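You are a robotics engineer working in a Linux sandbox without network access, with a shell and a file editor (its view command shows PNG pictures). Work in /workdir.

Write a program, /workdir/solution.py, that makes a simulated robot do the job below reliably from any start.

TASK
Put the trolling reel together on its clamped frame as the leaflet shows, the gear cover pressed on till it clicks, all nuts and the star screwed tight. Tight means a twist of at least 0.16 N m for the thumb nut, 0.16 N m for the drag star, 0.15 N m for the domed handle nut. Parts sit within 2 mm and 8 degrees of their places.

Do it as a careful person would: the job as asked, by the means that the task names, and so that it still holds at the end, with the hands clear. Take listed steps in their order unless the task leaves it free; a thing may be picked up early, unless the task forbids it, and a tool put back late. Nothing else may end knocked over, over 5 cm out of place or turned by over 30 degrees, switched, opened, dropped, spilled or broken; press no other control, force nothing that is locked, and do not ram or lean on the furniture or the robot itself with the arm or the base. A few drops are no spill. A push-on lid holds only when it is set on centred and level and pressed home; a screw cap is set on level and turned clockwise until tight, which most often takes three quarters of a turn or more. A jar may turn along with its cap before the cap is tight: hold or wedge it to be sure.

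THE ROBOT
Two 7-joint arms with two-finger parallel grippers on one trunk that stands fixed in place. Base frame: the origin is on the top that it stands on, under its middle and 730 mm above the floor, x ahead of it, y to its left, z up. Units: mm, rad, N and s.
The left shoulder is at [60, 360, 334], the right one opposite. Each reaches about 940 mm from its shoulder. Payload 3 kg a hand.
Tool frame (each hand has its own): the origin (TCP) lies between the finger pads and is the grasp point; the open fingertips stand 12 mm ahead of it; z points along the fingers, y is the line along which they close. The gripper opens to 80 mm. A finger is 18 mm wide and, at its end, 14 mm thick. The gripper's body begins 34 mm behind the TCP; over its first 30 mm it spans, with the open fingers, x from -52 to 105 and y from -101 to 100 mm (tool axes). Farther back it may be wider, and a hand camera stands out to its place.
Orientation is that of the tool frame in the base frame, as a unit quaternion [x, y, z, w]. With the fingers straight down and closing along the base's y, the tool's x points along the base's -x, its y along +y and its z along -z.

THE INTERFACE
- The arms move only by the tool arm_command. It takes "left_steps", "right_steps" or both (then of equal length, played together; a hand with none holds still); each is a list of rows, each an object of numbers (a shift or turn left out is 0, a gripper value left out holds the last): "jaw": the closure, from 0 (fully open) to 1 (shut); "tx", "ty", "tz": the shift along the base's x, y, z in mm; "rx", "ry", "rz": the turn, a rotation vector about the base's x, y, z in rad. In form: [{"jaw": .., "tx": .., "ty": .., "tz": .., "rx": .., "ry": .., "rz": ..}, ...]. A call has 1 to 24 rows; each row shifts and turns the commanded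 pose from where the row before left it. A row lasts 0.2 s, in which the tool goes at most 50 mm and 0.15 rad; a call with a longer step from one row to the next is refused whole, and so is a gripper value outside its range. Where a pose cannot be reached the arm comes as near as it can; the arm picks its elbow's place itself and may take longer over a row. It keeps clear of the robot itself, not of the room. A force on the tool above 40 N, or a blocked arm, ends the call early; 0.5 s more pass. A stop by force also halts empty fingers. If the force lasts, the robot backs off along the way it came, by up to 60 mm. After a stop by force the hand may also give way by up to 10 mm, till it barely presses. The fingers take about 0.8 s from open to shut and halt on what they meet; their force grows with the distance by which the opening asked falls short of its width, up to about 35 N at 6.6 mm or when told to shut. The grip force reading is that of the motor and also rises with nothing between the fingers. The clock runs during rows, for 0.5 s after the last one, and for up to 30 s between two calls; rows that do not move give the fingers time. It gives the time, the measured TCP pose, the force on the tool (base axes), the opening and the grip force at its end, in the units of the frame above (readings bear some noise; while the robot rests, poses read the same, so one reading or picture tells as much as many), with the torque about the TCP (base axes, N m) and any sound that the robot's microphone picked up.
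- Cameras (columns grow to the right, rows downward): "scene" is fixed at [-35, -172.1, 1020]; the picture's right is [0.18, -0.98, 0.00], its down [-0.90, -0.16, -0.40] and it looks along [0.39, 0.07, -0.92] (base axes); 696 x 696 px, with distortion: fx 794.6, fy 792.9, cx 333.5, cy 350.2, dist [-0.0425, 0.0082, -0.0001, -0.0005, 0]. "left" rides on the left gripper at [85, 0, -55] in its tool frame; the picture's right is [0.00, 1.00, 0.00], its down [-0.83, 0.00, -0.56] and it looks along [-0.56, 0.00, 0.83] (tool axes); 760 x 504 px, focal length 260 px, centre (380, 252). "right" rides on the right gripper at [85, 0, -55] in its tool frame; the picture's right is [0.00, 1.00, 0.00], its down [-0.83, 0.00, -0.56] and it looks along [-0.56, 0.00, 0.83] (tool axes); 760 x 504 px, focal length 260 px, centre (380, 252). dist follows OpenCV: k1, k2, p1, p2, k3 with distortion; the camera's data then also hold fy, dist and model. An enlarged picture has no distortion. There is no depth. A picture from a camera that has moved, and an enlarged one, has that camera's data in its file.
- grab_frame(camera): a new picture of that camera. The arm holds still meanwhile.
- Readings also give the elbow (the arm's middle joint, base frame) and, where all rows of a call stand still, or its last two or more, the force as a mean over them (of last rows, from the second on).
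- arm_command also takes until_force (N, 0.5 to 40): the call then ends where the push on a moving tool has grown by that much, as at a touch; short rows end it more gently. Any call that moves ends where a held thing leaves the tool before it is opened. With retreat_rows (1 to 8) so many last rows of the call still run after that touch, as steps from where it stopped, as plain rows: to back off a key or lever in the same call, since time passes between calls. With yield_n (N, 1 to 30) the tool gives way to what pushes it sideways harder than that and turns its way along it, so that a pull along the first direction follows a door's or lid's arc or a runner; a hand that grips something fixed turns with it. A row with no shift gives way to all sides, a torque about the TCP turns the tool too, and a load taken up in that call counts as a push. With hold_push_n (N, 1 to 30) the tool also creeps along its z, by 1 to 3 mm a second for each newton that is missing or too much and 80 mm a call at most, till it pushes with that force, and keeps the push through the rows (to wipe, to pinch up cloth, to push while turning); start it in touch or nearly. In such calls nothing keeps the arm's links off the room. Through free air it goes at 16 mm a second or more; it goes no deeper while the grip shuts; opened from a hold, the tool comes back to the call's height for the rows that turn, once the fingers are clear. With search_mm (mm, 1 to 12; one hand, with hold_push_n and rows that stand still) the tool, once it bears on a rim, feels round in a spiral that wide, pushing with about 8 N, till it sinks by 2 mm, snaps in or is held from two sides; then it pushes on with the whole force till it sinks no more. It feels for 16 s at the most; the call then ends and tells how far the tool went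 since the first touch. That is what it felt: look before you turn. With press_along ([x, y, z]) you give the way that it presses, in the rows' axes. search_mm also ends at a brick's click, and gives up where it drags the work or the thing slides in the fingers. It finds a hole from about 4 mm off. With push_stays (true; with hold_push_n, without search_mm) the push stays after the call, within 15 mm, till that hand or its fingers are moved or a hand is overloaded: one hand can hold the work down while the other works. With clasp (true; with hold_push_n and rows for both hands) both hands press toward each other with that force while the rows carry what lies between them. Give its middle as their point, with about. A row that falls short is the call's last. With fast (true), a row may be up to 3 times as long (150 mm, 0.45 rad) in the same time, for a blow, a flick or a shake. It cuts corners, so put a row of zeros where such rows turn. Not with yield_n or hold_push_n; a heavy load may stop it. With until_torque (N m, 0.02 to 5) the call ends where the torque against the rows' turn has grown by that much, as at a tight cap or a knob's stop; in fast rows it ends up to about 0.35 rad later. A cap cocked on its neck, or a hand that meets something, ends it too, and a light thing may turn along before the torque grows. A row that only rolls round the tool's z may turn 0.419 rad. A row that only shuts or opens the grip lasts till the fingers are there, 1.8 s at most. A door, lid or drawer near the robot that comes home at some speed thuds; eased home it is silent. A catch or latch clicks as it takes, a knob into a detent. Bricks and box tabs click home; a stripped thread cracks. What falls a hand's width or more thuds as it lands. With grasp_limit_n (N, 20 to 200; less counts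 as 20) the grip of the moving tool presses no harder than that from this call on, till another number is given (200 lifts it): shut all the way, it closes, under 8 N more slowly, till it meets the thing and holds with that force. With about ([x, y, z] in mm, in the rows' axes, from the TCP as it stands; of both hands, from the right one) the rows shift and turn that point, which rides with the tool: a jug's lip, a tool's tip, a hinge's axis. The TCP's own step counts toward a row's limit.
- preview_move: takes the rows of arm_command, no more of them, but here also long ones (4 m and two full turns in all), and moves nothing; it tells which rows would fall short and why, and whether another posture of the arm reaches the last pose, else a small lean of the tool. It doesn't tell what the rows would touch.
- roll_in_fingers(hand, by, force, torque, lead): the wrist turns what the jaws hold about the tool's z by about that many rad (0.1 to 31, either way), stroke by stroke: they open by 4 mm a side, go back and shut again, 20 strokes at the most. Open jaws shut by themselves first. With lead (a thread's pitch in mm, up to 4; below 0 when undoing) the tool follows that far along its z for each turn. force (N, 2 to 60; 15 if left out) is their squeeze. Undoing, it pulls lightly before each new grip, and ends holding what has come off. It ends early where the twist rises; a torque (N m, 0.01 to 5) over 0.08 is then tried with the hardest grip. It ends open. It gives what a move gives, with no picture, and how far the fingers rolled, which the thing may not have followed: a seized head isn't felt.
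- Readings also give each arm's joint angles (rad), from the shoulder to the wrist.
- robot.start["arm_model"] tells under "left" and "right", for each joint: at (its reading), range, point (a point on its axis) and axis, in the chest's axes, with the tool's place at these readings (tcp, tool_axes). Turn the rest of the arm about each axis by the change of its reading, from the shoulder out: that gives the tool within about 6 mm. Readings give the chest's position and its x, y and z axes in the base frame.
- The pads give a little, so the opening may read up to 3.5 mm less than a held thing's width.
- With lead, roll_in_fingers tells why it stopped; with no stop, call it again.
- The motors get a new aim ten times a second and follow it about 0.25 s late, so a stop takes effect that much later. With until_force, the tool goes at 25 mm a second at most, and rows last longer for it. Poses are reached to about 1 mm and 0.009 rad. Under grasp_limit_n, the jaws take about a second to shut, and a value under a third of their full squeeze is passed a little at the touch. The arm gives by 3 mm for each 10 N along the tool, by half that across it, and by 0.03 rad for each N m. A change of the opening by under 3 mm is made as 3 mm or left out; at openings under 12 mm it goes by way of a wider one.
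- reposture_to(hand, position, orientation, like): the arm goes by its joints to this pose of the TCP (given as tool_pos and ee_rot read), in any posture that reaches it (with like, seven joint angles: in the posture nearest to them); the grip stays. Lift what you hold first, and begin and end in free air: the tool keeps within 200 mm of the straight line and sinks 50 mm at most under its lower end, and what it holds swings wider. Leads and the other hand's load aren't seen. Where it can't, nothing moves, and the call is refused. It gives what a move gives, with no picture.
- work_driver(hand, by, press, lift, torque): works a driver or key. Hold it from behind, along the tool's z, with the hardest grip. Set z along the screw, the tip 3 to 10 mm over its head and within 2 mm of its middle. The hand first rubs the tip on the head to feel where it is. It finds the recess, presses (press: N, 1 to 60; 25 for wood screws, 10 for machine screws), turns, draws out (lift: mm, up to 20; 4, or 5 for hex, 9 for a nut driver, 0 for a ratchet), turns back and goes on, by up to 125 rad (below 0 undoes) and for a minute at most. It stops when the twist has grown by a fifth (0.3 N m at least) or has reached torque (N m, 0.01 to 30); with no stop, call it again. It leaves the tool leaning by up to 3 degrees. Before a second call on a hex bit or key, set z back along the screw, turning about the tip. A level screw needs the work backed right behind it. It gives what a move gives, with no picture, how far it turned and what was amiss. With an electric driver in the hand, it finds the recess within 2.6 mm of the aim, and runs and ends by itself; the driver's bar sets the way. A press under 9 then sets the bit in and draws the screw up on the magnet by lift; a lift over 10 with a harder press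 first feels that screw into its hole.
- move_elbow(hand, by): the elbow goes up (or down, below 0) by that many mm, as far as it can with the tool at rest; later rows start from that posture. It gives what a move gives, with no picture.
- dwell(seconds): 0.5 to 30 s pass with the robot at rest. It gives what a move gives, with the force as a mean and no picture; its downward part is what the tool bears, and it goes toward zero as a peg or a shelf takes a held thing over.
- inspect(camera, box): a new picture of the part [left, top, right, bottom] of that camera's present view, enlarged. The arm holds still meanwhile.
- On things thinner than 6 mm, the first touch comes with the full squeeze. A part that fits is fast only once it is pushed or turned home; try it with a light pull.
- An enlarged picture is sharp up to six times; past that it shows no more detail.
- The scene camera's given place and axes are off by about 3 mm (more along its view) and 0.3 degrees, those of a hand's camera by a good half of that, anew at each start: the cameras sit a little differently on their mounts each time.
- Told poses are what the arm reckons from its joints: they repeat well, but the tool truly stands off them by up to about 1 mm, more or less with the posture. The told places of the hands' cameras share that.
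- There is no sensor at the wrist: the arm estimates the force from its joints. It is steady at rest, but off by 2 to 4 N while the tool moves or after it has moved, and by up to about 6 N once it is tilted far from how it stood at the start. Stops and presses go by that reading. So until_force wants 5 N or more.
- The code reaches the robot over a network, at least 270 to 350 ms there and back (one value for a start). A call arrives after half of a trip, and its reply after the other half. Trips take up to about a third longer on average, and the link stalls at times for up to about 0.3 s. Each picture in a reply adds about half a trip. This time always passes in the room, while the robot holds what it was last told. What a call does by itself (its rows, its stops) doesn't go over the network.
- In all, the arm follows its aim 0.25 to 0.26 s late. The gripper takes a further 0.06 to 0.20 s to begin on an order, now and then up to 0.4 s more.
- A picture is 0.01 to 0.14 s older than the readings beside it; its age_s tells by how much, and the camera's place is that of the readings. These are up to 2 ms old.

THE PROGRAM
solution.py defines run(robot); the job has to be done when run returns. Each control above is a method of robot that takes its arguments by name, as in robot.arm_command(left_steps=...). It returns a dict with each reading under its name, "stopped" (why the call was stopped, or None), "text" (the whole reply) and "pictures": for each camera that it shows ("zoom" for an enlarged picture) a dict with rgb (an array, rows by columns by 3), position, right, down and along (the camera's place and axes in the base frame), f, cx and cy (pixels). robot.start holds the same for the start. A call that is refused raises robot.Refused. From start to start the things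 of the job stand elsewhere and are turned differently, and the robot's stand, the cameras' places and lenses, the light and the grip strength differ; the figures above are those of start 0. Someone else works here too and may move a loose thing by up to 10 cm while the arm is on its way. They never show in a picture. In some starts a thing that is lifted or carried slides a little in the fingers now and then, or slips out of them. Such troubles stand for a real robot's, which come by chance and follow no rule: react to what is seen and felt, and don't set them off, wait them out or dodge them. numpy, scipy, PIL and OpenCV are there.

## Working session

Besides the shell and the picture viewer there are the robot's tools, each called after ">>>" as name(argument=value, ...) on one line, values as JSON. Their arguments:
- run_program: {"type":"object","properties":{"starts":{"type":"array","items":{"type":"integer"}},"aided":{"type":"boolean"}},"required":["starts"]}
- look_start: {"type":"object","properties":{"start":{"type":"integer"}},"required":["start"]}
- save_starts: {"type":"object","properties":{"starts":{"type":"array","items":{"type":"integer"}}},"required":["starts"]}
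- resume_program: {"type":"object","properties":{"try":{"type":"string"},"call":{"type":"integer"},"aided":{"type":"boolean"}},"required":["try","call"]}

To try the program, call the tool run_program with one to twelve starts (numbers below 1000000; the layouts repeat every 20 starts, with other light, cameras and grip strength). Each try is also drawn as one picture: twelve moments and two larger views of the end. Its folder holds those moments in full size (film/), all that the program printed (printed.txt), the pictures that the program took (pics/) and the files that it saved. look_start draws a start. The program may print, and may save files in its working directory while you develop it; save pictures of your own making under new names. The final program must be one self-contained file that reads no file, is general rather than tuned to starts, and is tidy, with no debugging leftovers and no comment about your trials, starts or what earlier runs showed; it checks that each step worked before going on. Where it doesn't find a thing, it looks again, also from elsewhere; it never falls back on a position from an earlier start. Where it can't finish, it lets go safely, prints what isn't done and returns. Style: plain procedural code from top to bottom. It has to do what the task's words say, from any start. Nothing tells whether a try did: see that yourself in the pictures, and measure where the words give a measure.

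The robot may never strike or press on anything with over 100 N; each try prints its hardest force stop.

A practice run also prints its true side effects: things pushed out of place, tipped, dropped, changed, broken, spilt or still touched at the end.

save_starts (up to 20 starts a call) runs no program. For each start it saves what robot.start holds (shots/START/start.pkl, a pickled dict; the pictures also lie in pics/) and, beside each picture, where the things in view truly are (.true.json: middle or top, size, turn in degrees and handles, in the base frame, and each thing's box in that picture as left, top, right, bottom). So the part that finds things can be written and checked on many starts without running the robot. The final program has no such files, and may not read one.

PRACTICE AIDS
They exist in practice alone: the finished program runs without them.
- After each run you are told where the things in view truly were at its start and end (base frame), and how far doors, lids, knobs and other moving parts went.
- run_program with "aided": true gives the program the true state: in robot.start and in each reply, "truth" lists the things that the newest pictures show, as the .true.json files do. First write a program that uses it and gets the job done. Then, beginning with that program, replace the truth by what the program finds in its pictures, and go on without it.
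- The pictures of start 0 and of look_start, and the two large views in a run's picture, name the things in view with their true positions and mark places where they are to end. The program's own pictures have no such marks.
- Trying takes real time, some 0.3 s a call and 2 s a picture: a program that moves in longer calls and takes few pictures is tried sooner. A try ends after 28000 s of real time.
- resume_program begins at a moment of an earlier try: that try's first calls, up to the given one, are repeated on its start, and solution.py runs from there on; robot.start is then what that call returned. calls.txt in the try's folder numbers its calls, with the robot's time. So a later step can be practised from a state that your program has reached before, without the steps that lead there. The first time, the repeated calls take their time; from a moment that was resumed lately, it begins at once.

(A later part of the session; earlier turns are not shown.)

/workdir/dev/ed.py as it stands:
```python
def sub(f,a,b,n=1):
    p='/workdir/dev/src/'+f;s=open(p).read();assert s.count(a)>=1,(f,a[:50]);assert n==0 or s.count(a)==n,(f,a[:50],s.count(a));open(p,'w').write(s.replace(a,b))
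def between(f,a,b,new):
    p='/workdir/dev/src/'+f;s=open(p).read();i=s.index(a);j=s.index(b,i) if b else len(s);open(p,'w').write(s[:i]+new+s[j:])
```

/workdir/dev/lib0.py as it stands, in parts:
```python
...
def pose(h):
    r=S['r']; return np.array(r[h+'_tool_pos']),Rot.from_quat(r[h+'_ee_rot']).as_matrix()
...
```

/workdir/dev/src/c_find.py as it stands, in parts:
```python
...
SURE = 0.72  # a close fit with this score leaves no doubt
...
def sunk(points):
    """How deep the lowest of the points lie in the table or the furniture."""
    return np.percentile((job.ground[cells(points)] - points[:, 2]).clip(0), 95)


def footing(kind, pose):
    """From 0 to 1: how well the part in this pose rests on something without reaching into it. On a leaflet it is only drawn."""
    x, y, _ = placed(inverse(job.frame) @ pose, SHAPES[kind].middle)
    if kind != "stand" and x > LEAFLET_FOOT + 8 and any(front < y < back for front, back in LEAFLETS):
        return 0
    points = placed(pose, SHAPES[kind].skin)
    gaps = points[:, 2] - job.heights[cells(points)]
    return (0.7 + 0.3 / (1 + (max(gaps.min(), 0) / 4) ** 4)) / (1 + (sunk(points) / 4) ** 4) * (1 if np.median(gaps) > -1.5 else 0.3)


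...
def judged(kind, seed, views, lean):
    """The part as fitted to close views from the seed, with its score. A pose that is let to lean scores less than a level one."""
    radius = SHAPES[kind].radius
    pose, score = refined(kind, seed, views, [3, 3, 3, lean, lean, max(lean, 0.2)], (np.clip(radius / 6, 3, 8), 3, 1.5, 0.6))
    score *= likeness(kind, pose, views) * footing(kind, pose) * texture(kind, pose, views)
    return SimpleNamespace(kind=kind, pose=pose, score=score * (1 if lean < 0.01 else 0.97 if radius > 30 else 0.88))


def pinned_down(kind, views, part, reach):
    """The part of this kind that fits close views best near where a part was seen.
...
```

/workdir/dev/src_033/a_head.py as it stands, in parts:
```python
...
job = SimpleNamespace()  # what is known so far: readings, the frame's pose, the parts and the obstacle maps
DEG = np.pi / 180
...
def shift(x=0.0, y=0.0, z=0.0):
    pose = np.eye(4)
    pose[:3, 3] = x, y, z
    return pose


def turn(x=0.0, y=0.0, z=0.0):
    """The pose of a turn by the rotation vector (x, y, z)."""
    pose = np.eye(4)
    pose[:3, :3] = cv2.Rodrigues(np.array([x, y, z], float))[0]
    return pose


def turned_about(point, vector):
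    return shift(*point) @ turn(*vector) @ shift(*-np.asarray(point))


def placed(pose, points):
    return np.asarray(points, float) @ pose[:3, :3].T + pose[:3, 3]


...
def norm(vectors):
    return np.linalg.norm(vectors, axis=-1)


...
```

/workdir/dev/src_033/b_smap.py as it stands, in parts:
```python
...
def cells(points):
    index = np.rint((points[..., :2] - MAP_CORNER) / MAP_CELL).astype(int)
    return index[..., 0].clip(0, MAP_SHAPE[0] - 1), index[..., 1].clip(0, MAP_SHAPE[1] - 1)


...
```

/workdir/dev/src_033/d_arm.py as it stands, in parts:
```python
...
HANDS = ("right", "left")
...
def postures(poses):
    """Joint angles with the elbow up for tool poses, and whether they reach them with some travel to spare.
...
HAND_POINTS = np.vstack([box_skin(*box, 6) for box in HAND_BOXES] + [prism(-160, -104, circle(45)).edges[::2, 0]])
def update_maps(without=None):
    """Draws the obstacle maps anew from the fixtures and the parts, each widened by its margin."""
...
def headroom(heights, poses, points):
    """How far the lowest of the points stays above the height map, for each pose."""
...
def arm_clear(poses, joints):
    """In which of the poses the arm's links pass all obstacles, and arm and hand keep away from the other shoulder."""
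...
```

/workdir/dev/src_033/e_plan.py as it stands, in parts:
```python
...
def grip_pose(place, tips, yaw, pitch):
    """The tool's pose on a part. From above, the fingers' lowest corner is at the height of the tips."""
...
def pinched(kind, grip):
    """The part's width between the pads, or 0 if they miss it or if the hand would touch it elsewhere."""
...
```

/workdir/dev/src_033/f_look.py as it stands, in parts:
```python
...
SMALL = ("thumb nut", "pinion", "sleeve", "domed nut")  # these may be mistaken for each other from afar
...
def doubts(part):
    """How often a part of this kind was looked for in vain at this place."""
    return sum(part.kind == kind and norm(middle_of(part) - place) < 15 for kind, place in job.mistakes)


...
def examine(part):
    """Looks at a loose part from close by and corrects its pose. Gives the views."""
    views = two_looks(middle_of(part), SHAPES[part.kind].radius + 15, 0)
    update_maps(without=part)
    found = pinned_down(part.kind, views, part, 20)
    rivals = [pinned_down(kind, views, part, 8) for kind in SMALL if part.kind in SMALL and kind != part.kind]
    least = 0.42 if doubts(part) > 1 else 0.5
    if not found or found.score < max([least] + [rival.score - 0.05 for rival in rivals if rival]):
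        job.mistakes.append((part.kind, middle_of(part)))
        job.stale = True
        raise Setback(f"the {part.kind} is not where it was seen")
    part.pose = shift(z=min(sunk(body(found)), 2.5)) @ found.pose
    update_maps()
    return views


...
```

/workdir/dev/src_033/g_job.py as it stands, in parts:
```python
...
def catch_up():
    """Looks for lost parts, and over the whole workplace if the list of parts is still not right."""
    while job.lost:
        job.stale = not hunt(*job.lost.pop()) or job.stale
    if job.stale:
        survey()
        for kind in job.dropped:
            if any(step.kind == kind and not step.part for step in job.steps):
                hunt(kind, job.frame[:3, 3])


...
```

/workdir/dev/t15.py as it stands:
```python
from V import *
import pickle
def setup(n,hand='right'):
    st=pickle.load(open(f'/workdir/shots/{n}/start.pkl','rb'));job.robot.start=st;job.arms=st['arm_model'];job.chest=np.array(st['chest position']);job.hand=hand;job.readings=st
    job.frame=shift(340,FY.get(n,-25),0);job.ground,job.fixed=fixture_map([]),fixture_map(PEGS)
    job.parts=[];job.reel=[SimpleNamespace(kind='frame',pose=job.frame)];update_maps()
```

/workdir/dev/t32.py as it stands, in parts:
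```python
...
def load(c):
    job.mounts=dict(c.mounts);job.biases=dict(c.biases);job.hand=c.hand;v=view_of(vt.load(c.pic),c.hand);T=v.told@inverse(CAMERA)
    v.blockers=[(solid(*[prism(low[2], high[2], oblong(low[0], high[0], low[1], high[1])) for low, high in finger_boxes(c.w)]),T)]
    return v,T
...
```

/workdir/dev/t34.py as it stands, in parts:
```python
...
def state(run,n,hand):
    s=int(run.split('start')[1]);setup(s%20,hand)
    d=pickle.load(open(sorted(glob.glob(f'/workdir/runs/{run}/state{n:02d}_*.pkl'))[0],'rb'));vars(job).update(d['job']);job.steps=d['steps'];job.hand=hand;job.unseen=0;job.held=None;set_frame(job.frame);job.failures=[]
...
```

```bash
cd /workdir; python3 - <<'E'
import cv2,glob,numpy as np
a=cv2.imread('runs/033_start106/film/00_0s.png');print(a.shape)
b=cv2.imread(sorted(glob.glob('runs/033_start106/pics/*scene.png'))[0]) if glob.glob('runs/033_start106/pics/*scene.png') else a
cv2.imwrite('v/a.png',np.hstack([cv2.resize(a,(int(a.shape[1]*600/a.shape[0]),600)),cv2.resize(b,(600,600))]))
E
grep -A0 PREVIEW runs/033_start106/log.txt | cut -c1-330 | head -8; grep -m1 survey runs/033_start106/log.txt; wc -l /tmp/t53_*.txt
```

```text
(400, 640, 3)
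343   PREVIEW r [ 202.7 -366.4   82.2] y48.9 t58.0 right hand would fall short: row 12 (row 12: the arm would meet the robot's body; short by 85.0 mm and 0.0 rad; no clear posture reaches the last pose from here; it does with the tool turned by [-0.14
--
424   PREVIEW r [ 195.9 -359.    82.5] y38.9 t52.1 right hand would fall short: row 7 (row 7: the arm would meet the robot's body; short by 8.0 mm and 0.035 rad; no clear posture reaches the last pose from here; it does with the tool turned by [0.122,
--
498   PREVIEW r [ 196.8 -358.4   82. ] y38.9 t58.1 right hand would fall short: row 7 (row 7: the arm would meet the robot's body; short by 6.0 mm and 0.035 rad; no clear posture reaches the last pose from here; it does with the tool turned by [-0.035
--
689   PREVIEW r [ 136.9 -562.9   50.8] y-120.0 t45.0 right hand would fall short: row 12, 13, 14, 15, 16, 17, 18, 19 (row 12: joint 1, 2 at its end (1 is at the shoulder); short by 12.0 mm and 0.122 rad; another posture of the arm reaches the last pose)
689   PREVIEW r [ 136.9 -562.9   50.8] y-120.0 t45.0 right hand would fall short: row 12, 13, 14, 15, 16, 17, 18, 19 (row 12: joint 1, 2 at its end (1 is at the shoulder); short by 7.0 mm and 0.07 rad; another posture of the arm reaches the last pose)
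159 survey spool(450,-729)0.74 handle(231,-767)0.66 head(444,-563)0.64 cover(106,-528)0.69 black(349,-299)0.77 pinion(232,-492)0.84 sleeve(149,-638)0.81 star(330,-659)0.59 pillar(414,-234)0.56 thumb(494,-165)0.64 steel(260,-236)0.60 domed(207,-442)0.60 pillar(414,-298)0.50 thumb(459,-258)0.58 foot(195,-368)0.46 main(329,-745)0.50
   98 /tmp/t53_0.txt
   97 /tmp/t53_1.txt
  195 total
```

View /workdir/v/a.png

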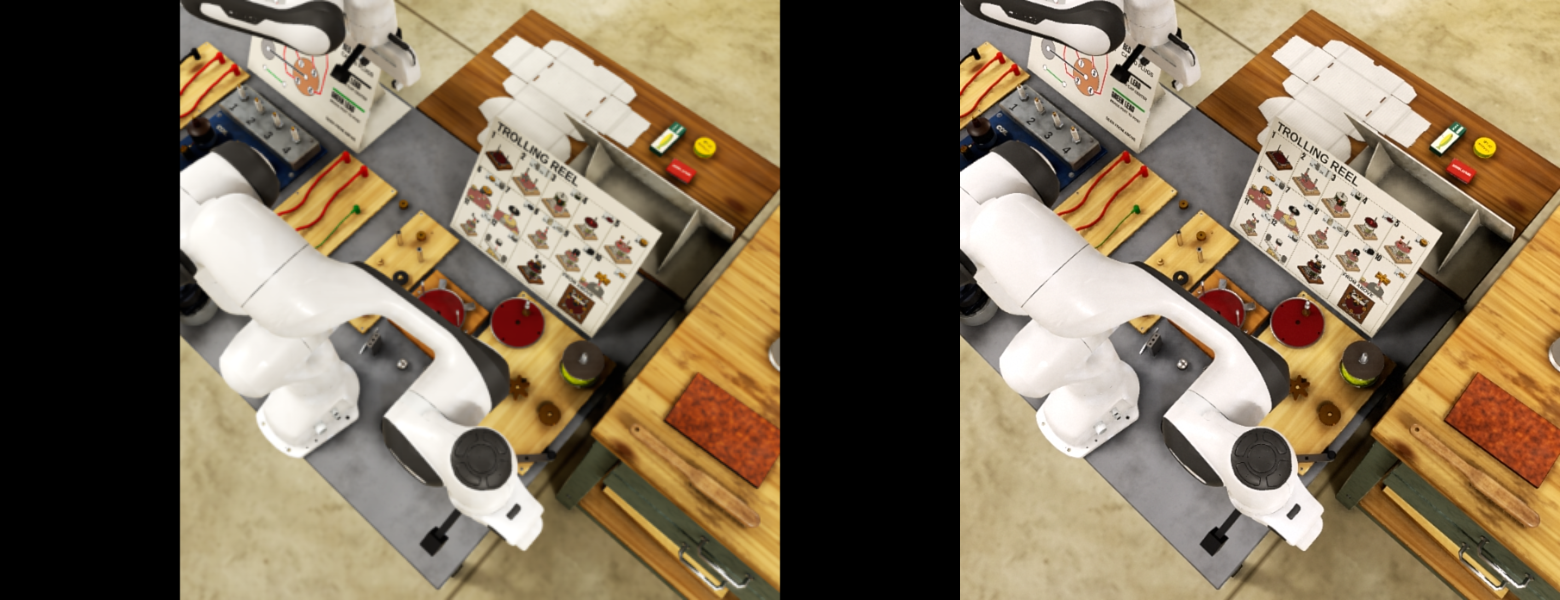

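```bash
cd /workdir/dev; export OMP_NUM_THREADS=1; cat > t54.py <<'E'
from t34 import *
state('033_start106',0,'right')
print(job.arms['right']['range'])
job.readings={h+'_joint angles':np.array([0,0.1,0,2.1,0,.9,0]) for h in HANDS}
part=[p for p in job.parts if p.kind=='foot'][0];part.pose=shift(196.5,-373.9,0)@turn(z=-79.1*DEG);update_maps(without=part)
for job.hand in HANDS:
  for tips in (40,44,47):
    for yaw in (90,270):
      row=[]
      for pitch in (-20,0,10,20,30,34,38,42,45,48,52,58):
        g=grip_pose((0,0),tips,yaw*DEG,pitch*DEG);w=pinched('foot',g);P=part.pose@g
        PP=np.array([P,shift(z=28)@P]);j,r=postures(PP);ac=arm_clear(PP,j)
        h=headroom(job.maps[1],PP,HAND_POINTS).min()
        row.append(f"{pitch}:{'W' if not w else ''}{'' if r.all() else 'R'}{'' if ac.all() else 'A'}h{h:.0f}q{j[:,3].max():.2f}/{j[:,5].min():.2f}")
      print(job.hand,tips,yaw,' '.join(row))
E
python3 t54.py; wc -l /tmp/t53_*.txt
```

```text
[[-2.86234, 2.86234], [-1.72788, 1.72788], [-2.86234, 2.86234], [0.10472, 3.03687], [-2.86234, 2.86234], [-0.57596, 3.12414], [-3.64774, 2.07694]]
right 40 90 -20:Rh-368q3.86/-0.17 0:Rh-332q3.56/-0.29 10:Rh-320q3.43/0.14 20:Rh-309q3.30/0.39 30:Rh-298q3.17/0.59 34:Rh-289q3.12/0.67 38:h-282q3.07/0.74 42:h-272q3.02/0.81 45:h-265q2.98/0.86 48:h-28q2.95/0.91 52:h-37q2.90/0.98 58:h-45q2.83/1.08
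right 40 270 -20:Rh14q3.30/0.39 0:Rh-323q3.56/-0.29 10:Rh-331q3.79/-0.06 20:Rh-341q3.86/-0.17 30:Rh-352q3.80/-1.07 34:Rh-357q3.84/-0.81 38:Rh-362q3.79/-0.51 42:Rh-366q3.76/-0.22 45:Rh-370q3.78/0.44 48:Rh-374q3.79/0.60 52:Rh-379q3.80/0.87 58:Rh-386q3.82/1.28
right 44 90 -20:Rh-364q3.85/-0.30 0:Rh-328q3.61/-0.23 10:Rh-316q3.43/0.17 20:Rh-305q3.30/0.42 30:Rh-294q3.17/0.61 34:Rh-285q3.12/0.69 38:h-278q3.07/0.76 42:h-268q3.02/0.83 45:h-261q2.99/0.88 48:h-24q2.95/0.93 52:h-33q2.90/0.99 58:h-41q2.83/1.09
right 44 270 -20:Rh18q3.30/0.42 0:Rh-319q3.61/-0.23 10:Rh-327q3.77/-0.10 20:Rh-337q3.85/-0.30 30:Rh-348q3.90/-0.35 34:Rh-353q3.83/-0.81 38:Rh-358q3.78/-0.51 42:Rh-362q3.75/-0.20 45:Rh-366q3.74/0.03 48:Rh-370q3.74/0.23 52:Rh-375q3.78/0.84 58:Rh-382q3.81/1.18
right 47 90 -20:Rh-361q3.84/-0.34 0:Rh-325q3.61/-0.18 10:Rh-313q3.44/0.21 20:Rh-302q3.30/0.44 30:Rh-291q3.18/0.63 34:Rh-282q3.13/0.70 38:h-275q3.07/0.77 42:h-265q3.03/0.84 45:h-258q2.99/0.89 48:h-21q2.95/0.94 52:h-30q2.90/1.00 58:h-38q2.83/1.10
right 47 270 -20:Rh21q3.30/0.44 0:Rh-316q3.61/-0.18 10:Rh-324q3.76/-0.10 20:Rh-334q3.84/-0.34 30:Rh-345q3.89/-1.12 34:Rh-350q3.82/-0.81 38:Rh-355q3.77/-0.50 42:Rh-359q3.73/-0.18 45:Rh-363q3.72/0.06 48:Rh-367q3.72/0.27 52:Rh-372q3.76/0.93 58:Rh-379q3.80/1.10
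left 40 90 -20:Ah-368q1.24/0.98 0:Ah-332q1.29/0.88 10:Ah-320q1.28/0.91 20:Ah-309q1.25/0.97 30:Ah-298q1.20/1.07 34:Ah-289q1.17/1.11 38:Ah-282q1.14/1.16 42:Ah-272q1.11/1.21 45:h-265q1.09/1.25 48:h-28q1.06/1.29 52:h-37q1.02/1.35 58:h-45q0.95/1.43
left 40 270 -20:Ah14q1.25/0.97 0:Ah-323q1.29/0.88 10:Ah-331q1.28/0.91 20:Ah-341q1.24/0.98 30:Ah-352q1.19/1.08 34:Ah-357q1.16/1.12 38:Ah-362q1.13/1.17 42:Ah-366q1.10/1.22 45:Ah-370q1.07/1.27 48:Ah-374q1.04/1.31 52:Ah-379q1.00/1.36 58:Ah-386q0.93/1.45
left 44 90 -20:Ah-364q1.24/0.98 0:Ah-328q1.29/0.89 10:Ah-316q1.28/0.91 20:Ah-305q1.25/0.97 30:Ah-294q1.20/1.07 34:Ah-285q1.18/1.12 38:Ah-278q1.15/1.16 42:Ah-268q1.12/1.21 45:Ah-261q1.09/1.25 48:h-24q1.06/1.29 52:h-33q1.03/1.35 58:h-41q0.96/1.43
left 44 270 -20:Ah18q1.25/0.97 0:Ah-319q1.29/0.89 10:Ah-327q1.28/0.91 20:Ah-337q1.24/0.98 30:Ah-348q1.19/1.08 34:Ah-353q1.16/1.13 38:Ah-358q1.14/1.18 42:Ah-362q1.10/1.23 45:Ah-366q1.08/1.27 48:Ah-370q1.05/1.31 52:Ah-375q1.01/1.36 58:Ah-382q0.93/1.45
left 47 90 -20:Ah-361q1.25/0.98 0:Ah-325q1.29/0.89 10:Ah-313q1.28/0.91 20:Ah-302q1.25/0.98 30:Ah-291q1.20/1.07 34:Ah-282q1.18/1.12 38:Ah-275q1.15/1.17 42:Ah-265q1.12/1.22 45:Ah-258q1.10/1.26 48:h-21q1.07/1.30 52:h-30q1.03/1.35 58:h-38q0.96/1.44
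left 47 270 -20:Ah21q1.25/0.98 0:Ah-316q1.29/0.89 10:Ah-324q1.28/0.92 20:Ah-334q1.25/0.98 30:Ah-345q1.19/1.08 34:Ah-350q1.17/1.13 38:Ah-355q1.14/1.18 42:Ah-359q1.11/1.23 45:Ah-363q1.08/1.27 48:Ah-367q1.05/1.31 52:Ah-372q1.01/1.37 58:Ah-379q0.94/1.45
  105 /tmp/t53_0.txt
  101 /tmp/t53_1.txt
  206 total
```

```bash
cd /workdir/dev; export OMP_NUM_THREADS=1; cat > t54.py <<'E'
from t34 import *
state('033_start106',0,'right')
job.readings={h+'_joint angles':np.array([0,0.1,0,2.1,0,.9,0]) for h in HANDS}
part=[p for p in job.parts if p.kind=='foot'][0];part.pose=shift(196.5,-373.9,0)@turn(z=-79.1*DEG);update_maps(without=part)
job.fixed=np.where(job.fixed==420,0,job.fixed);update_maps(without=part)
for job.hand in HANDS[:1]:
 for off in (0,6,12):
  for tips in (40,47):
    for skew in (0,8,15,22,28):
      row=[]
      for pitch in (30,34,38,42,45,48,52,58):
        g=grip_pose((0,off),tips,90*DEG,pitch*DEG);w=pinched('foot',g);P=part.pose@turned_about((0,off,0),(0,0,skew*DEG))@g
        PP=np.array([P,shift(z=20)@P]);j,r=postures(PP);ac=arm_clear(PP,j)
        h=headroom(job.maps[1],PP,HAND_POINTS).min();pts=placed(P,HAND_POINTS);rr=norm(pts[:,:2]-[60,-360]);k=rr.argmin()
        if h>1 and r.all() and ac.all() and w: row.append(f"{pitch}:h{h:.0f} r{rr[k]:.0f}z{pts[k,2]:.0f} q{j[:,3].max():.2f}")
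      if row: print(job.hand,off,tips,skew,' | '.join(row))
E
python3 t54.py; wc -l /tmp/t53_*.txt; cat x_probe2.py
```

```text
  108 /tmp/t53_0.txt
  109 /tmp/t53_1.txt
  217 total


def run(robot):
    import re,pickle
    vars(job).update(robot=robot, readings=robot.start, arms=robot.start["arm_model"], chest=np.array(robot.start["chest position"]),
                     mounts={hand: np.eye(4) for hand in HANDS}, biases={hand: np.zeros(3) for hand in HANDS},
                     hand=HANDS[0], held=None, aim=np.eye(4), frame=shift(340,-225), parts=[], reel=[], clicked=False,
                     failures=[], barred=[], mistakes=[], hard_places=[], lost=[], dropped=set(), surveys=0, stale=False)
    job.unseen=120;set_frame(job.frame)
    rs=np.random.RandomState(1);data=[];foot=shoulder('right')*[1,1,0]
    def sample(n):
        k=0
        while k<n:
            b=rs.uniform(-20,75)*DEG;out=np.array([np.cos(b),np.sin(b),0]);G=shift(*(foot+rs.uniform(125,270)*out+[0,0,rs.choice([10,10,20,40,80,120])]))@downward(rs.uniform(-np.pi,np.pi),rs.uniform(-52,55)*DEG)
            M=shift(*(out*(360-norm(G[:2,3]-foot[:2]))+[0,0,30]))@G
            j,r=postures([M,G])
            if not r.all() or abs(j[0,6]-j[1,6])>1.5: continue
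            k+=1
            across=swing(reading('joint angles'),j[0])[:-1]+[M]
            P=[tool(),*across[:-1][::1+len(across)//16],M,G];rows=[rows_between(*p,4000,4)[0] for p in zip(P,P[1:])]
            try: t=_call("preview_move",**{job.hand+"_steps":rows})["text"]
            except Setback as e: t='REFUSED'
            data.append(dict(hand=job.hand,G=G,M=M,j=j[1],n=len(rows),text=t,other=job.readings[other_hand()+'_joint angles']))
        pickle.dump(data,open('probe.pkl','wb'))
    job.hand='left';park();job.hand='right'
    travel(shift(420,-360,220)@downward(-1));sample(500)
    park();job.hand='left';travel(shift(340,-150,200)@downward(0));sample(1000)
```

```bash
cd /workdir/dev; export OMP_NUM_THREADS=1; cat > t54.py <<'E'
from t34 import *
state('033_start106',0,'right')
job.readings={h+'_joint angles':np.array([0,0.1,0,2.1,0,.9,0]) for h in HANDS}
part=[p for p in job.parts if p.kind=='foot'][0];part.pose=shift(196.5,-373.9,0)@turn(z=-79.1*DEG);update_maps(without=part)
job.fixed=np.where(job.fixed==420,0,job.fixed);update_maps(without=part)
for job.hand in HANDS[:1]:
 for off in (0,10):
  for tips in (40,47):
    for skew in (-22,-11,0,15,28):
      row=[]
      for pitch in (34,38,42,45,48,52):
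        g=grip_pose((0,off),tips,90*DEG,pitch*DEG);w=pinched('foot',g);P=part.pose@turned_about((0,off,0),(0,0,skew*DEG))@g
        PP=np.array([P,shift(z=20)@P]);j,r=postures(PP);ac=arm_clear(PP,j)
        pts=placed(P,HAND_POINTS);gap=pts[:,2]-job.maps[1][cells(pts)];h=gap.min();rr=norm(pts[:,:2]-[60,-360]);k=rr.argmin()
        row.append(f"{pitch}:{'W' if not w else ''}{'' if r.all() else 'R'}{'' if ac.all() else 'A'}h{h:.0f} r{rr[k]:.0f}z{pts[k,2]:.0f} q{j[:,3].max():.2f}")
      print(off,tips,skew,'|'.join(row))
print(pts[gap.argmin()],HAND_POINTS[gap.argmin()],P[:3,3])
E
python3 t54.py
```

```text
0 40 -22 34:Rh29 r75z144 q3.11|38:h17 r82z148 q3.06|42:h6 r89z152 q3.01|45:h-3 r95z155 q2.97|48:h-12 r101z157 q2.93|52:h-19 r109z159 q2.88
0 40 -11 34:Rh19 r74z144 q3.11|38:h8 r82z148 q3.06|42:h-3 r89z152 q3.01|45:h-12 r95z155 q2.97|48:h-20 r101z157 q2.93|52:h-26 r109z159 q2.88
0 40 0 34:Rh4 r74z144 q3.12|38:h-6 r81z148 q3.07|42:h-16 r88z152 q3.02|45:h-24 r93z155 q2.98|48:h-28 r99z157 q2.94|52:h-37 r107z159 q2.89
0 40 15 34:Rh-26 r80z144 q3.13|38:h-30 r85z148 q3.09|42:h-30 r91z152 q3.04|45:h-33 r95z155 q3.00|48:h-36 r100z157 q2.96|52:h-35 r106z159 q2.92
0 40 28 34:Rh-33 r90z144 q3.16|38:Rh-32 r93z148 q3.11|42:h-34 r97z152 q3.06|45:h-36 r100z155 q3.03|48:h-34 r103z157 q2.99|52:h-36 r108z159 q2.95
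0 47 -22 34:Rh36 r75z151 q3.11|38:h24 r82z155 q3.06|42:h13 r89z159 q3.01|45:h4 r95z162 q2.98|48:h-5 r101z164 q2.94|52:h-12 r109z166 q2.89
0 47 -11 34:Rh26 r74z151 q3.11|38:h15 r82z155 q3.06|42:h4 r89z159 q3.01|45:h-5 r95z162 q2.98|48:h-13 r101z164 q2.94|52:h-19 r109z166 q2.89
0 47 0 34:Rh11 r74z151 q3.12|38:h1 r81z155 q3.07|42:h-9 r88z159 q3.02|45:h-17 r93z162 q2.98|48:h-21 r99z164 q2.95|52:h-30 r107z166 q2.90
0 47 15 34:Rh-19 r80z151 q3.14|38:h-23 r85z155 q3.09|42:h-23 r91z159 q3.04|45:h-26 r95z162 q3.01|48:h-29 r100z164 q2.97|52:h-28 r106z166 q2.92
0 47 28 34:Rh-26 r90z151 q3.16|38:Rh-25 r93z155 q3.12|42:h-27 r97z159 q3.07|45:h-29 r100z162 q3.03|48:h-27 r103z164 q3.00|52:h-29 r108z166 q2.95
10 40 -22 34:h19 r84z144 q3.08|38:h10 r91z148 q3.03|42:h-7 r99z152 q2.98|45:h-10 r104z155 q2.94|48:h-20 r110z157 q2.91|52:h-24 r118z159 q2.86
10 40 -11 34:h6 r84z144 q3.08|38:h-4 r92z148 q3.03|42:h-14 r99z152 q2.98|45:h-20 r105z155 q2.94|48:h-26 r111z157 q2.91|52:h-33 r119z159 q2.86
10 40 0 34:h-11 r83z144 q3.09|38:h-20 r90z148 q3.04|42:h-29 r97z152 q2.99|45:h-33 r103z155 q2.95|48:h-36 r109z157 q2.91|52:h-45 r117z159 q2.86
10 40 15 34:Rh-23 r88z144 q3.10|38:h-26 r94z148 q3.06|42:h-34 r100z152 q3.01|45:h-36 r104z155 q2.97|48:h-43 r109z157 q2.93|52:h-46 r116z159 q2.89
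10 40 28 34:Rh-26 r98z144 q3.13|38:h-6 r101z148 q3.08|42:h-26 r105z152 q3.03|45:h-4 r109z155 q3.00|48:h-25 r112z157 q2.96|52:h-20 r117z159 q2.92
10 47 -22 34:h26 r84z151 q3.09|38:h17 r91z155 q3.04|42:h-0 r99z159 q2.99|45:h-3 r104z162 q2.95|48:h-13 r110z164 q2.91|52:h-17 r118z166 q2.86
10 47 -11 34:h13 r84z151 q3.09|38:h3 r92z155 q3.03|42:h-7 r99z159 q2.98|45:h-13 r105z162 q2.95|48:h-19 r111z164 q2.91|52:h-26 r119z166 q2.86
10 47 0 34:h-4 r83z151 q3.09|38:h-13 r90z155 q3.04|42:h-22 r97z159 q2.99|45:h-26 r103z162 q2.95|48:h-29 r109z164 q2.92|52:h-38 r117z166 q2.87
10 47 15 34:Rh-16 r88z151 q3.11|38:h-19 r94z155 q3.06|42:h-27 r100z159 q3.01|45:h-29 r104z162 q2.98|48:h-36 r109z164 q2.94|52:h-39 r116z166 q2.89
10 47 28 34:Rh-19 r98z151 q3.13|38:h1 r101z155 q3.09|42:h-19 r105z159 q3.04|45:h3 r109z162 q3.00|48:h-18 r112z164 q2.97|52:h-13 r117z166 q2.92
[ 285.56 -422.58   89.5 ] [  9.   -89.12 -34.  ] [ 213.06 -366.57   61.48]
```

```bash
cd /workdir/dev; sleep 200; pgrep -f t53 | wc -l; cat /tmp/t53_*.txt | wc -l; cat /tmp/t53_*.txt | grep "ok=False" | sed 's/ ok=False//; s/riv None//' | awk '{print}' | sort | cut -c1-120 | awk '{ for(i=1;i<=NF;i++) if ($i ~ /^0\.[0-9][0-9]$/) { if ($i>0.36) print; break } }'; echo; cat /tmp/t53_*.txt | grep -c "ok=False"
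```

```text
2
322
028_65o29 spool 0.63 lk0.85 tx1.00 ft1.00 t56/55 d84.3 [343. -18.  84.]  8s
028_66o38 foot 0.38 lk1.00 tx1.00 ft1.00 t12/3 d30.5 [ 524. -627.   42.]  9s
031_87o42 steel washer 0.40 lk0.51 tx1.00 ft1.00 t128/15 d17.9 [206. 140.  18.]  6s
033_100o37 pinion 0.93 lk0.93 tx1.00 ft1.00 t0/0 d0.1 [249. 118.  15.]  2s
033_100o38 pinion 0.92 lk0.93 tx1.00 ft1.00 t0/1 d0.2 [249. 118.  15.]  2s
033_106o36 foot 0.38 lk0.46 tx1.00 ft1.00 t91/89 d0.0 [ 190. -355.   10.]  6s
033_106o37 foot 0.47 lk0.74 tx1.00 ft1.00 t90/2 d55.3 [ 531. -627.   57.]  9s
033_106o40 foot 0.41 lk0.72 tx1.00 ft1.00 t92/2 d49.9 [ 530. -646.   56.]  8s
033_113o3 pinion 0.70 lk0.80 tx1.00 ft1.00 t1/31 d34.0 [ 149. -296.   10.] riv ('sleeve', 0.3) 6s

29
```

```bash
cd /workdir/dev; cat /tmp/t53_*.txt | grep "ok=True" | sed 's/ ok=True//; s/riv None//' | sort | python3 -c "
import sys,re
n=0
for l in sys.stdin:
    s=float(re.search(r' ([01]\.\d\d) lk',l)[1]);d=float(re.search(r' d(\S+)',l)[1]);t=re.search(r' t(\d+)/(\d+)',l);a,b=int(t[1]),int(t[2]);a=min(a,180-a);n+=1
    r=re.search(r', (0\.\d+)\)',l)
    if s<.6 or abs(a-b)>4 or (d>2 and int(t[1])<90) or r and float(r[1])>s-.15: print(l.rstrip())
print(n)"
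```

```text
028_60o23 thumb nut 0.59 lk1.00 tx1.00 ft0.89 t5/5 d0.1 [85. 40.  5.] riv ('domed nut', 0.25) 7sTraceback (most recent call last):
  File "<string>", line 5, in <module>
    s=float(re.search(r' ([01]\.\d\d) lk',l)[1]);d=float(re.search(r' d(\S+)',l)[1]);t=re.search(r' t(\d+)/(\d+)',l);a,b=int(t[1]),int(t[2]);a=min(a,180-a);n+=1
                                                   ~~~~~^^^^^^^^^^^^^^^^^^^^^^^^^^^^
ValueError: could not convert string to float: 'omed'
```

```bash
cd /workdir/dev; cat > s53.py <<'E'
import sys,re,glob
n=0
for l in sorted(l for f in glob.glob('/tmp/t53_*.txt') for l in open(f)):
    if 'ok=True' not in l: continue
    l=l.replace(' ok=True','').replace('riv None','')
    s=float(re.search(r' ([01]\.\d\d) lk',l)[1]);d=float(re.search(r' d(\d\S+)',l)[1]);t=re.search(r' t(\d+)/(\d+)',l);a,b=int(t[1]),int(t[2]);a=min(a,180-a);n+=1
    r=re.search(r', (0\.\d+)\)',l)
    if s<.6 or abs(a-b)>4 or (d>2 and int(t[1])<90) or r and float(r[1])>s-.15: print(l.rstrip())
print(n)
E
python3 s53.py; pgrep -f t53.py
```

```text
028_60o23 thumb nut 0.59 lk1.00 tx1.00 ft0.89 t5/5 d0.1 [85. 40.  5.] riv ('domed nut', 0.25) 7s
028_63o56 handle 0.58 lk1.00 tx1.00 ft1.00 t87/87 d1.9 [ 386. -466.   16.]  6s
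028_65o17 spool 0.40 lk1.00 tx1.00 ft1.00 t0/0 d12.0 [332. -32. 135.]  8s
028_65o19 spool 0.39 lk1.00 tx1.00 ft1.00 t0/0 d1.0 [343. -29. 124.]  8s
028_65o21 spool 0.42 lk1.00 tx1.00 ft1.00 t34/12 d33.5 [346. -13. 114.]  7s
028_65o23 spool 0.38 lk0.85 tx1.00 ft1.00 t164/4 d65.3 [340. -28.  92.]  7s
028_65o25 spool 0.40 lk1.00 tx1.00 ft1.00 t36/24 d11.0 [340. -17. 100.]  10s
028_65o27 spool 0.55 lk0.85 tx1.00 ft1.00 t123/18 d49.6 [339. -33.  74.]  11s
028_66o40 domed nut 0.68 lk1.00 tx1.00 ft0.97 t0/6 d1.6 [ 207. -443.    7.] riv ('sleeve', 0.45) 8s
028_69o45 steel washer 0.65 lk1.00 tx1.00 ft1.00 t2/29 d15.3 [369. -23. 107.]  6s
028_71o1 foot 0.59 lk0.85 tx1.00 ft1.00 t90/90 d0.0 [485. 235.  11.]  4s
028_76o32 main gear 0.57 lk1.00 tx0.99 ft1.00 t5/5 d0.0 [ 330. -347.   19.]  8s
031_82o52 handle 0.57 lk1.00 tx1.00 ft1.00 t86/86 d0.1 [ 280. -204.   17.]  3s
031_84o1 foot 0.35 lk1.00 tx1.00 ft1.00 t10/10 d0.2 [240.   6.  27.]  5s
031_84o3 foot 0.44 lk1.00 tx1.00 ft1.00 t5/17 d23.9 [248.  -5.  48.]  4s
031_97o32 main gear 0.37 lk1.00 tx0.89 ft1.00 t0/0 d0.1 [ 331. -260.   19.]  8s
031_98o31 main gear 0.21 lk0.84 tx0.71 ft0.95 t86/89 d14.4 [ 527. -236.   44.]  10s
031_98o34 main gear 0.18 lk0.85 tx0.49 ft1.00 t85/52 d14.5 [ 530. -234.   45.]  7s
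031_98o36 main gear 0.17 lk0.85 tx0.47 ft1.00 t81/58 d12.6 [ 531. -227.   50.]  7s
031_98o39 main gear 0.31 lk0.85 tx0.84 ft1.00 t51/51 d1.2 [323. -97.  78.]  8s
031_98o41 main gear 0.32 lk1.00 tx0.70 ft1.00 t35/0 d18.0 [307. -87.  95.]  8s
031_98o45 main gear 0.32 lk1.00 tx0.73 ft1.00 t0/0 d7.8 [293.  25.  88.]  12s
031_98o47 main gear 0.33 lk1.00 tx0.84 ft1.00 t27/0 d17.7 [286.  28.  73.]  9s
031_98o49 main gear 0.28 lk1.00 tx0.86 ft1.00 t32/34 d39.0 [308.  42.  87.]  8s
031_98o50 main gear 0.29 lk1.00 tx0.72 ft1.00 t34/0 d33.9 [296. -33. 108.]  8s
031_98o52 main gear 0.33 lk1.00 tx0.88 ft1.00 t33/0 d3.2 [320.   9. 103.]  9s
031_98o53 main gear 0.33 lk1.00 tx0.79 ft1.00 t0/0 d0.4 [344.  26. 110.]  9s
031_98o54 main gear 0.31 lk1.00 tx0.77 ft1.00 t0/0 d1.5 [359.  25.  99.]  8s
031_98o56 main gear 0.33 lk1.00 tx0.78 ft1.00 t29/0 d8.9 [360.  27. 104.]  8s
031_99o28 main gear 0.58 lk1.00 tx1.00 ft1.00 t5/6 d1.3 [ 330. -348.   18.]  7s
033_100o42 black washer 0.66 lk1.00 tx1.00 ft1.00 t17/0 d2.8 [349.  99.  21.]  5s
033_102o52 handle 0.56 lk1.00 tx1.00 ft1.00 t87/87 d0.0 [ 280. -204.   16.]  3s
033_103o34 black washer 0.71 lk1.00 tx1.00 ft1.00 t17/0 d1.8 [ 348. -101.   20.]  4s
033_103o53 handle 0.00 lk1.00 tx1.00 ft0.00 t19/0 d29.4 [ 219. -490.   -7.]  2s
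033_106o13 foot 0.55 lk0.64 tx1.00 ft1.00 t90/90 d0.4 [ 190. -355.   11.]  4s
033_106o16 foot 0.56 lk0.68 tx1.00 ft1.00 t90/90 d0.7 [ 190. -355.   10.]  4s
033_106o20 domed nut 0.66 lk1.00 tx1.00 ft0.88 t0/0 d2.4 [ 207. -441.    6.] riv ('sleeve', 0.42) 6s
033_106o24 black washer 0.69 lk1.00 tx1.00 ft1.00 t16/0 d3.0 [ 349. -299.   21.]  4s
033_106o28 foot 0.54 lk0.64 tx1.00 ft1.00 t90/90 d0.0 [ 190. -355.   11.]  5s
033_106o29 domed nut 0.67 lk1.00 tx1.00 ft0.92 t0/0 d2.2 [ 207. -441.    7.] riv ('sleeve', 0.43) 7s
033_106o30 black washer 0.74 lk1.00 tx1.00 ft1.00 t2/10 d2.4 [ 350. -299.   18.]  1s
033_106o32 foot 0.54 lk0.64 tx1.00 ft1.00 t90/90 d0.4 [ 190. -355.   11.]  5s
033_106o42 domed nut 0.68 lk1.00 tx1.00 ft0.92 t0/0 d2.2 [ 207. -442.    7.] riv ('sleeve', 0.41) 10s
033_106o43 foot 0.53 lk0.64 tx1.00 ft1.00 t90/90 d0.2 [ 190. -355.   11.]  3s
033_108o34 black washer 0.65 lk1.00 tx1.00 ft1.00 t16/0 d1.3 [350. 101.  20.]  6s
033_108o35 black washer 0.60 lk1.00 tx1.00 ft1.00 t17/0 d2.2 [350. 101.  21.]  6s
033_109o27 thumb nut 0.72 lk0.93 tx1.00 ft1.00 t91/21 d11.2 [378. 252.  11.]  2s
033_109o42 steel washer 0.67 lk1.00 tx1.00 ft1.00 t12/0 d1.1 [349. 166.  19.]  6s
033_110o50 black washer 0.65 lk1.00 tx1.00 ft1.00 t8/12 d5.2 [ 351. -302.   20.]  4s
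033_110o69 handle 0.54 lk1.00 tx1.00 ft1.00 t86/86 d0.1 [ 283. -601.   17.]  4s
033_111o5 foot 0.59 lk0.85 tx1.00 ft1.00 t90/90 d0.1 [483. 236.  11.]  3s
033_113o41 main gear 0.59 lk1.00 tx0.99 ft1.00 t2/4 d0.4 [ 332. -546.   21.]  7s
033_113o50 pinion 0.00 lk1.00 tx0.89 ft0.00 t177/0 d51.2 [ 146. -325.  -50.]  7s
033_113o51 pinion 0.59 lk1.00 tx0.82 ft1.00 t0/0 d0.1 [ 147. -299.    7.] riv ('sleeve', 0.29) 10s
033_113o59 pinion 0.20 lk1.00 tx0.59 ft0.70 t52/0 d65.1 [ 159. -304.   69.]  8s
033_116o40 pinion 0.46 lk1.00 tx0.88 ft1.00 t0/0 d0.1 [316. 211.   8.] riv ('sleeve', 0.21) 9s
033_116o47 black washer 0.59 lk1.00 tx1.00 ft0.71 t0/0 d0.1 [350.  99.  18.]  4s
033_116o50 steel washer 0.69 lk1.00 tx1.00 ft1.00 t14/0 d2.2 [351. 164.  20.]  4s
033_116o71 domed nut 0.69 lk0.93 tx0.99 ft1.00 t90/0 d13.3 [ 148. -136.   11.] riv ('pinion', 0.5) 7s
305
18288
18289
```

```bash
cd /workdir/dev; export OMP_NUM_THREADS=1; python3 t51.py 108o34 103o34 116o50 110o50 97o32 116o40 84o1 76o32; python3 - <<'E'
import json,glob
for s in (0,3,8,10,16,17,4):
    for f in glob.glob(f'/workdir/shots/{s}/pics/*scene.true.json'):
        d=json.load(open(f));d=d if isinstance(d,list) else d.get('things',d)
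        print(s,[(t['name'],t['centre'],t.get('tilt')) for t in d if 'washer' in t['name'] or 'main' in t['name']])
E
```

```text
t76o32 main gear 0.57 ag0.65 lk1.00 tx0.99 ft1.00 t5 [ 330. -347.   19.] | was True 5.2 [] 17s
t84o1 foot 0.35 ag0.36 lk1.00 tx1.00 ft1.00 t10 [240.   6.  27.] | was True 10.1 [] 7s
t97o32 main gear 0.37 ag0.41 lk1.00 tx0.89 ft1.00 t0 [ 331. -260.   19.] | was True 0.0 [] 15s
103o34 black washer 0.71 ag0.80 lk1.00 tx1.00 ft1.00 t17 [ 348. -101.   20.] | was True 0.1 [] 8s
108o34 black washer 0.65 ag0.74 lk1.00 tx1.00 ft1.00 t16 [350. 101.  20.] | was True 0.1 [] 10s
110o50 black washer 0.65 ag0.74 lk1.00 tx1.00 ft1.00 t8 [ 351. -302.   20.] | was True 11.9 [] 12s
116o40 pinion 0.46 ag0.52 lk1.00 tx0.88 ft1.00 t0 [316. 211.   8.] | was True 0.0 [] 22s
116o50 steel washer 0.69 ag0.78 lk1.00 tx1.00 ft1.00 t14 [351. 164.  20.] | was True 0.0 [] 8s
0 [('main gear', [330.0, -347.0, 19.0], 0), ('black drag washer', [350.0, 100.0, 19.0], 0), ('steel washer', [293.0, 173.0, 9.0], 0)]
3 [('main gear', [330.0, -547.0, 19.0], 0), ('black drag washer', [350.0, -100.0, 19.0], 0), ('steel washer', [278.0, -33.0, 9.0], 0)]
8 [('main gear', [330.0, -347.0, 19.0], 0), ('black drag washer', [350.0, 100.0, 19.0], 0), ('steel washer', [293.0, 138.0, 9.0], 0)]
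10 [('main gear', [330.0, -747.0, 19.0], 0), ('black drag washer', [350.0, -300.0, 19.0], 0), ('steel washer', [287.0, -260.0, 9.0], 0)]
16 [('main gear', [330.0, -347.0, 19.0], 0), ('black drag washer', [350.0, 100.0, 19.0], 0), ('steel washer', [350.0, 165.0, 18.0], 0)]
17 [('main gear', [330.0, -347.0, 19.0], 0), ('black drag washer', [350.0, 100.0, 19.0], 0), ('steel washer', [350.0, 165.0, 18.0], 0)]
4 [('main gear', [330.0, -347.0, 19.0], 0), ('black drag washer', [350.0, 100.0, 19.0], 0), ('steel washer', [244.0, 103.0, 9.0], 0)]
```

View /workdir/v/a.png

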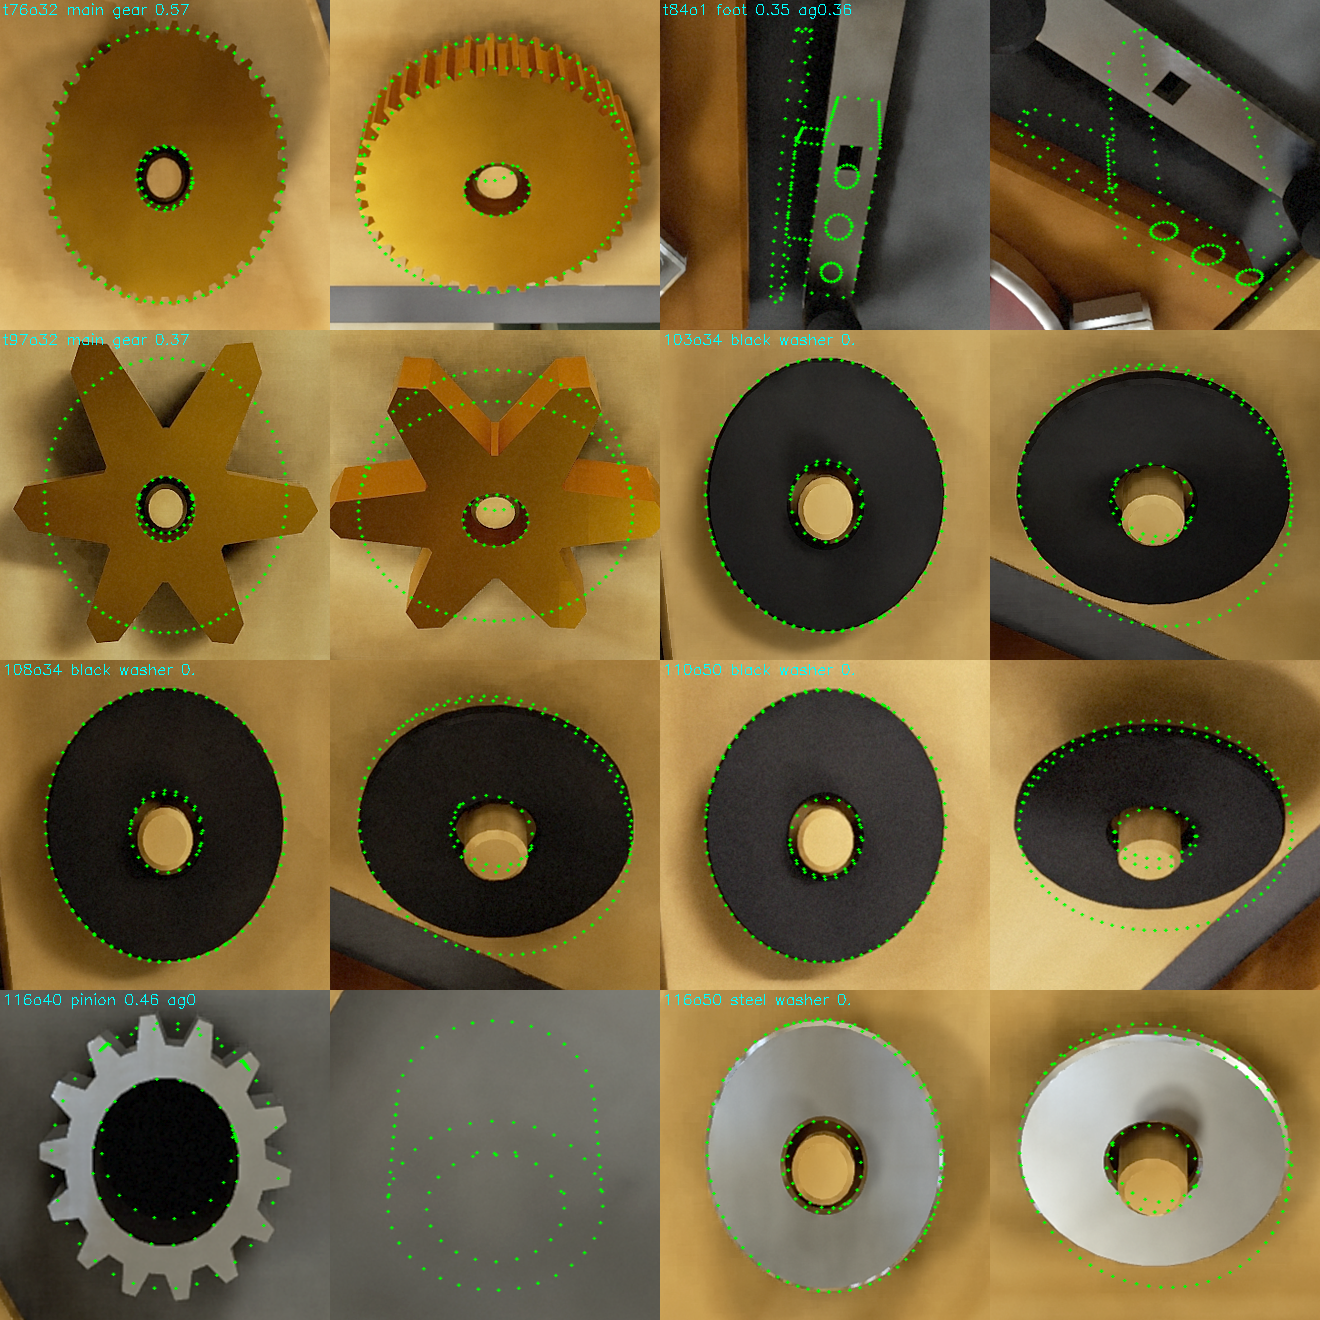

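```bash
cd /workdir/dev; pkill -f t53.py; export OMP_NUM_THREADS=1; cat > /tmp/e.py <<'E'
from ed import *
sub('c_find.py','''    gaps = points[:, 2] - job.heights[cells(points)]
    return (0.7 + 0.3 / (1 + (max(gaps.min(), 0) / 4) ** 4)) / (1 + (sunk(points) / 4) ** 4) * (1 if np.median(gaps) > -1.5 else 0.3)''','''    afloat = max((points[:, 2] - job.maps[4][cells(points)]).min(), 0)
    buried = np.median(points[:, 2] - job.heights[cells(points)]) < -1.5
    return (0.7 + 0.3 / (1 + (afloat / 4) ** 4)) / (1 + (sunk(points) / 4) ** 4) * (0.3 if buried else 1)''')
E
PYTHONPATH=. python3 /tmp/e.py; python3 t51.py 108o34 103o34 116o50 110o50 76o32 113o41 109o42 116o47 106o24 100o42 113o51 102o52 110o69
```

```text
t76o32 main gear 0.64 ag0.64 lk1.00 tx1.00 ft1.00 t0 [ 330. -347.   19.] | was True 5.2 [] 11s
100o42 black washer 0.85 ag0.85 lk1.00 tx1.00 ft1.00 t0 [350. 100.  18.] | was True 0.0 [] 1s
102o52 handle 0.56 ag0.58 lk1.00 tx1.00 ft1.00 t87 [ 280. -204.   16.] | was True 86.8 [('281.0, -203.0, 17.0', '87')] 5s
103o34 black washer 0.90 ag0.90 lk1.00 tx1.00 ft1.00 t0 [ 349. -101.   19.] | was True 0.1 [] 1s
106o24 black washer 0.90 ag0.90 lk1.00 tx1.00 ft1.00 t0 [ 349. -300.   18.] | was True 0.1 [] 1s
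108o34 black washer 0.88 ag0.88 lk1.00 tx1.00 ft1.00 t0 [351. 101.  19.] | was True 0.1 [] 1s
109o42 steel washer 0.85 ag0.85 lk1.00 tx1.00 ft1.00 t0 [349. 166.  18.] | was True 0.1 [] 1s
110o50 black washer 0.82 ag0.82 lk1.00 tx1.00 ft1.00 t0 [ 351. -302.   18.] | was True 11.9 [] 1s
110o69 handle 0.54 ag0.56 lk1.00 tx1.00 ft1.00 t86 [ 283. -601.   17.] | was True 86.3 [('282.0, -600.0, 17.0', '87')] 5s
113o41 main gear 0.64 ag0.64 lk1.00 tx0.99 ft1.00 t0 [ 332. -546.   21.] | was True 3.8 [] 8s
113o51 pinion 0.59 ag0.71 lk1.00 tx0.82 ft1.00 t0 [ 147. -299.    7.] | was True 0.0 [] 13s
116o47 black washer 0.83 ag0.83 lk1.00 tx1.00 ft1.00 t0 [350.  99.  18.] | was True 0.1 [] 1s
116o50 steel washer 0.88 ag0.88 lk1.00 tx1.00 ft1.00 t0 [351. 164.  18.] | was True 0.0 [] 1s
```

```bash
cd /workdir/dev; export OMP_NUM_THREADS=1; cat > /tmp/e.py <<'E'
from ed import *
between('f_look.py','    rivals = [pinned_down','        job.mistakes.append','''    rivals = (pinned_down(kind, views, found, 8) for kind in SMALL if part.kind in SMALL and kind != part.kind)
    if found.score < (0.42 if doubts(part) > 1 else 0.5) or found.score < SURE and any(rival.score > found.score + 0.05 for rival in rivals):
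''')
sub('c_find.py','''    return SimpleNamespace(kind=kind, pose=pose, score=score * (1 if lean < 0.01 else 0.97 if radius > 30 else 0.88))''','''    return SimpleNamespace(kind=kind, pose=pose, score=score * (1 if lean < 0.01 else 0.97 if radius > 30 else 0.88), dropped=True)''')
sub('g_job.py','''        for kind in job.dropped:
            if any(''','''        for kind in job.dropped:
            if job.surveys % 2 and any(''')
sub('g_job.py','''    """Looks for lost parts, and over the whole workplace if the list of parts is still not right."""''','''    """Looks for lost parts, and over the whole workplace if the list is still not right; every other time on the reel too."""''')
E
PYTHONPATH=. python3 /tmp/e.py;  python3 t51.py 102o52 110o69 111o5 106o13; sed -n '/^def examine/,/^def seen_on/p' src/f_look.py
```

```text
102o52 handle 0.56 ag0.58 lk1.00 tx1.00 ft1.00 t87 [ 280. -204.   16.] | was True 86.8 [('281.0, -203.0, 17.0', '87')] 5s
106o13 foot 0.55 ag0.89 lk0.64 tx1.00 ft1.00 t90 [ 190. -355.   11.] | was True 89.9 [('191.0, -356.0, 11.0', '90')] 5s
110o69 handle 0.54 ag0.56 lk1.00 tx1.00 ft1.00 t86 [ 283. -601.   17.] | was True 86.3 [('282.0, -600.0, 17.0', '87')] 5s
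111o5 foot 0.59 ag0.72 lk0.85 tx1.00 ft1.00 t90 [483. 236.  11.] | was True 89.9 [('484.0, 237.0, 11.0', '90')] 5s
def examine(part):
    """Looks at a loose part from close by and corrects its pose. Gives the views."""
    views = two_looks(middle_of(part), SHAPES[part.kind].radius + 15, 0)
    update_maps(without=part)
    found = pinned_down(part.kind, views, part, 20)
    rivals = (pinned_down(kind, views, found, 8) for kind in SMALL if part.kind in SMALL and kind != part.kind)
    if found.score < (0.42 if doubts(part) > 1 else 0.5) or found.score < SURE and any(rival.score > found.score + 0.05 for rival in rivals):
        job.mistakes.append((part.kind, middle_of(part)))
        job.stale = True
        raise Setback(f"the {part.kind} is not where it was seen")
    part.pose = shift(z=min(sunk(body(found)), 2.5)) @ found.pose
    update_maps()
    return views


def seen_on_reel(step, views, rises):
```

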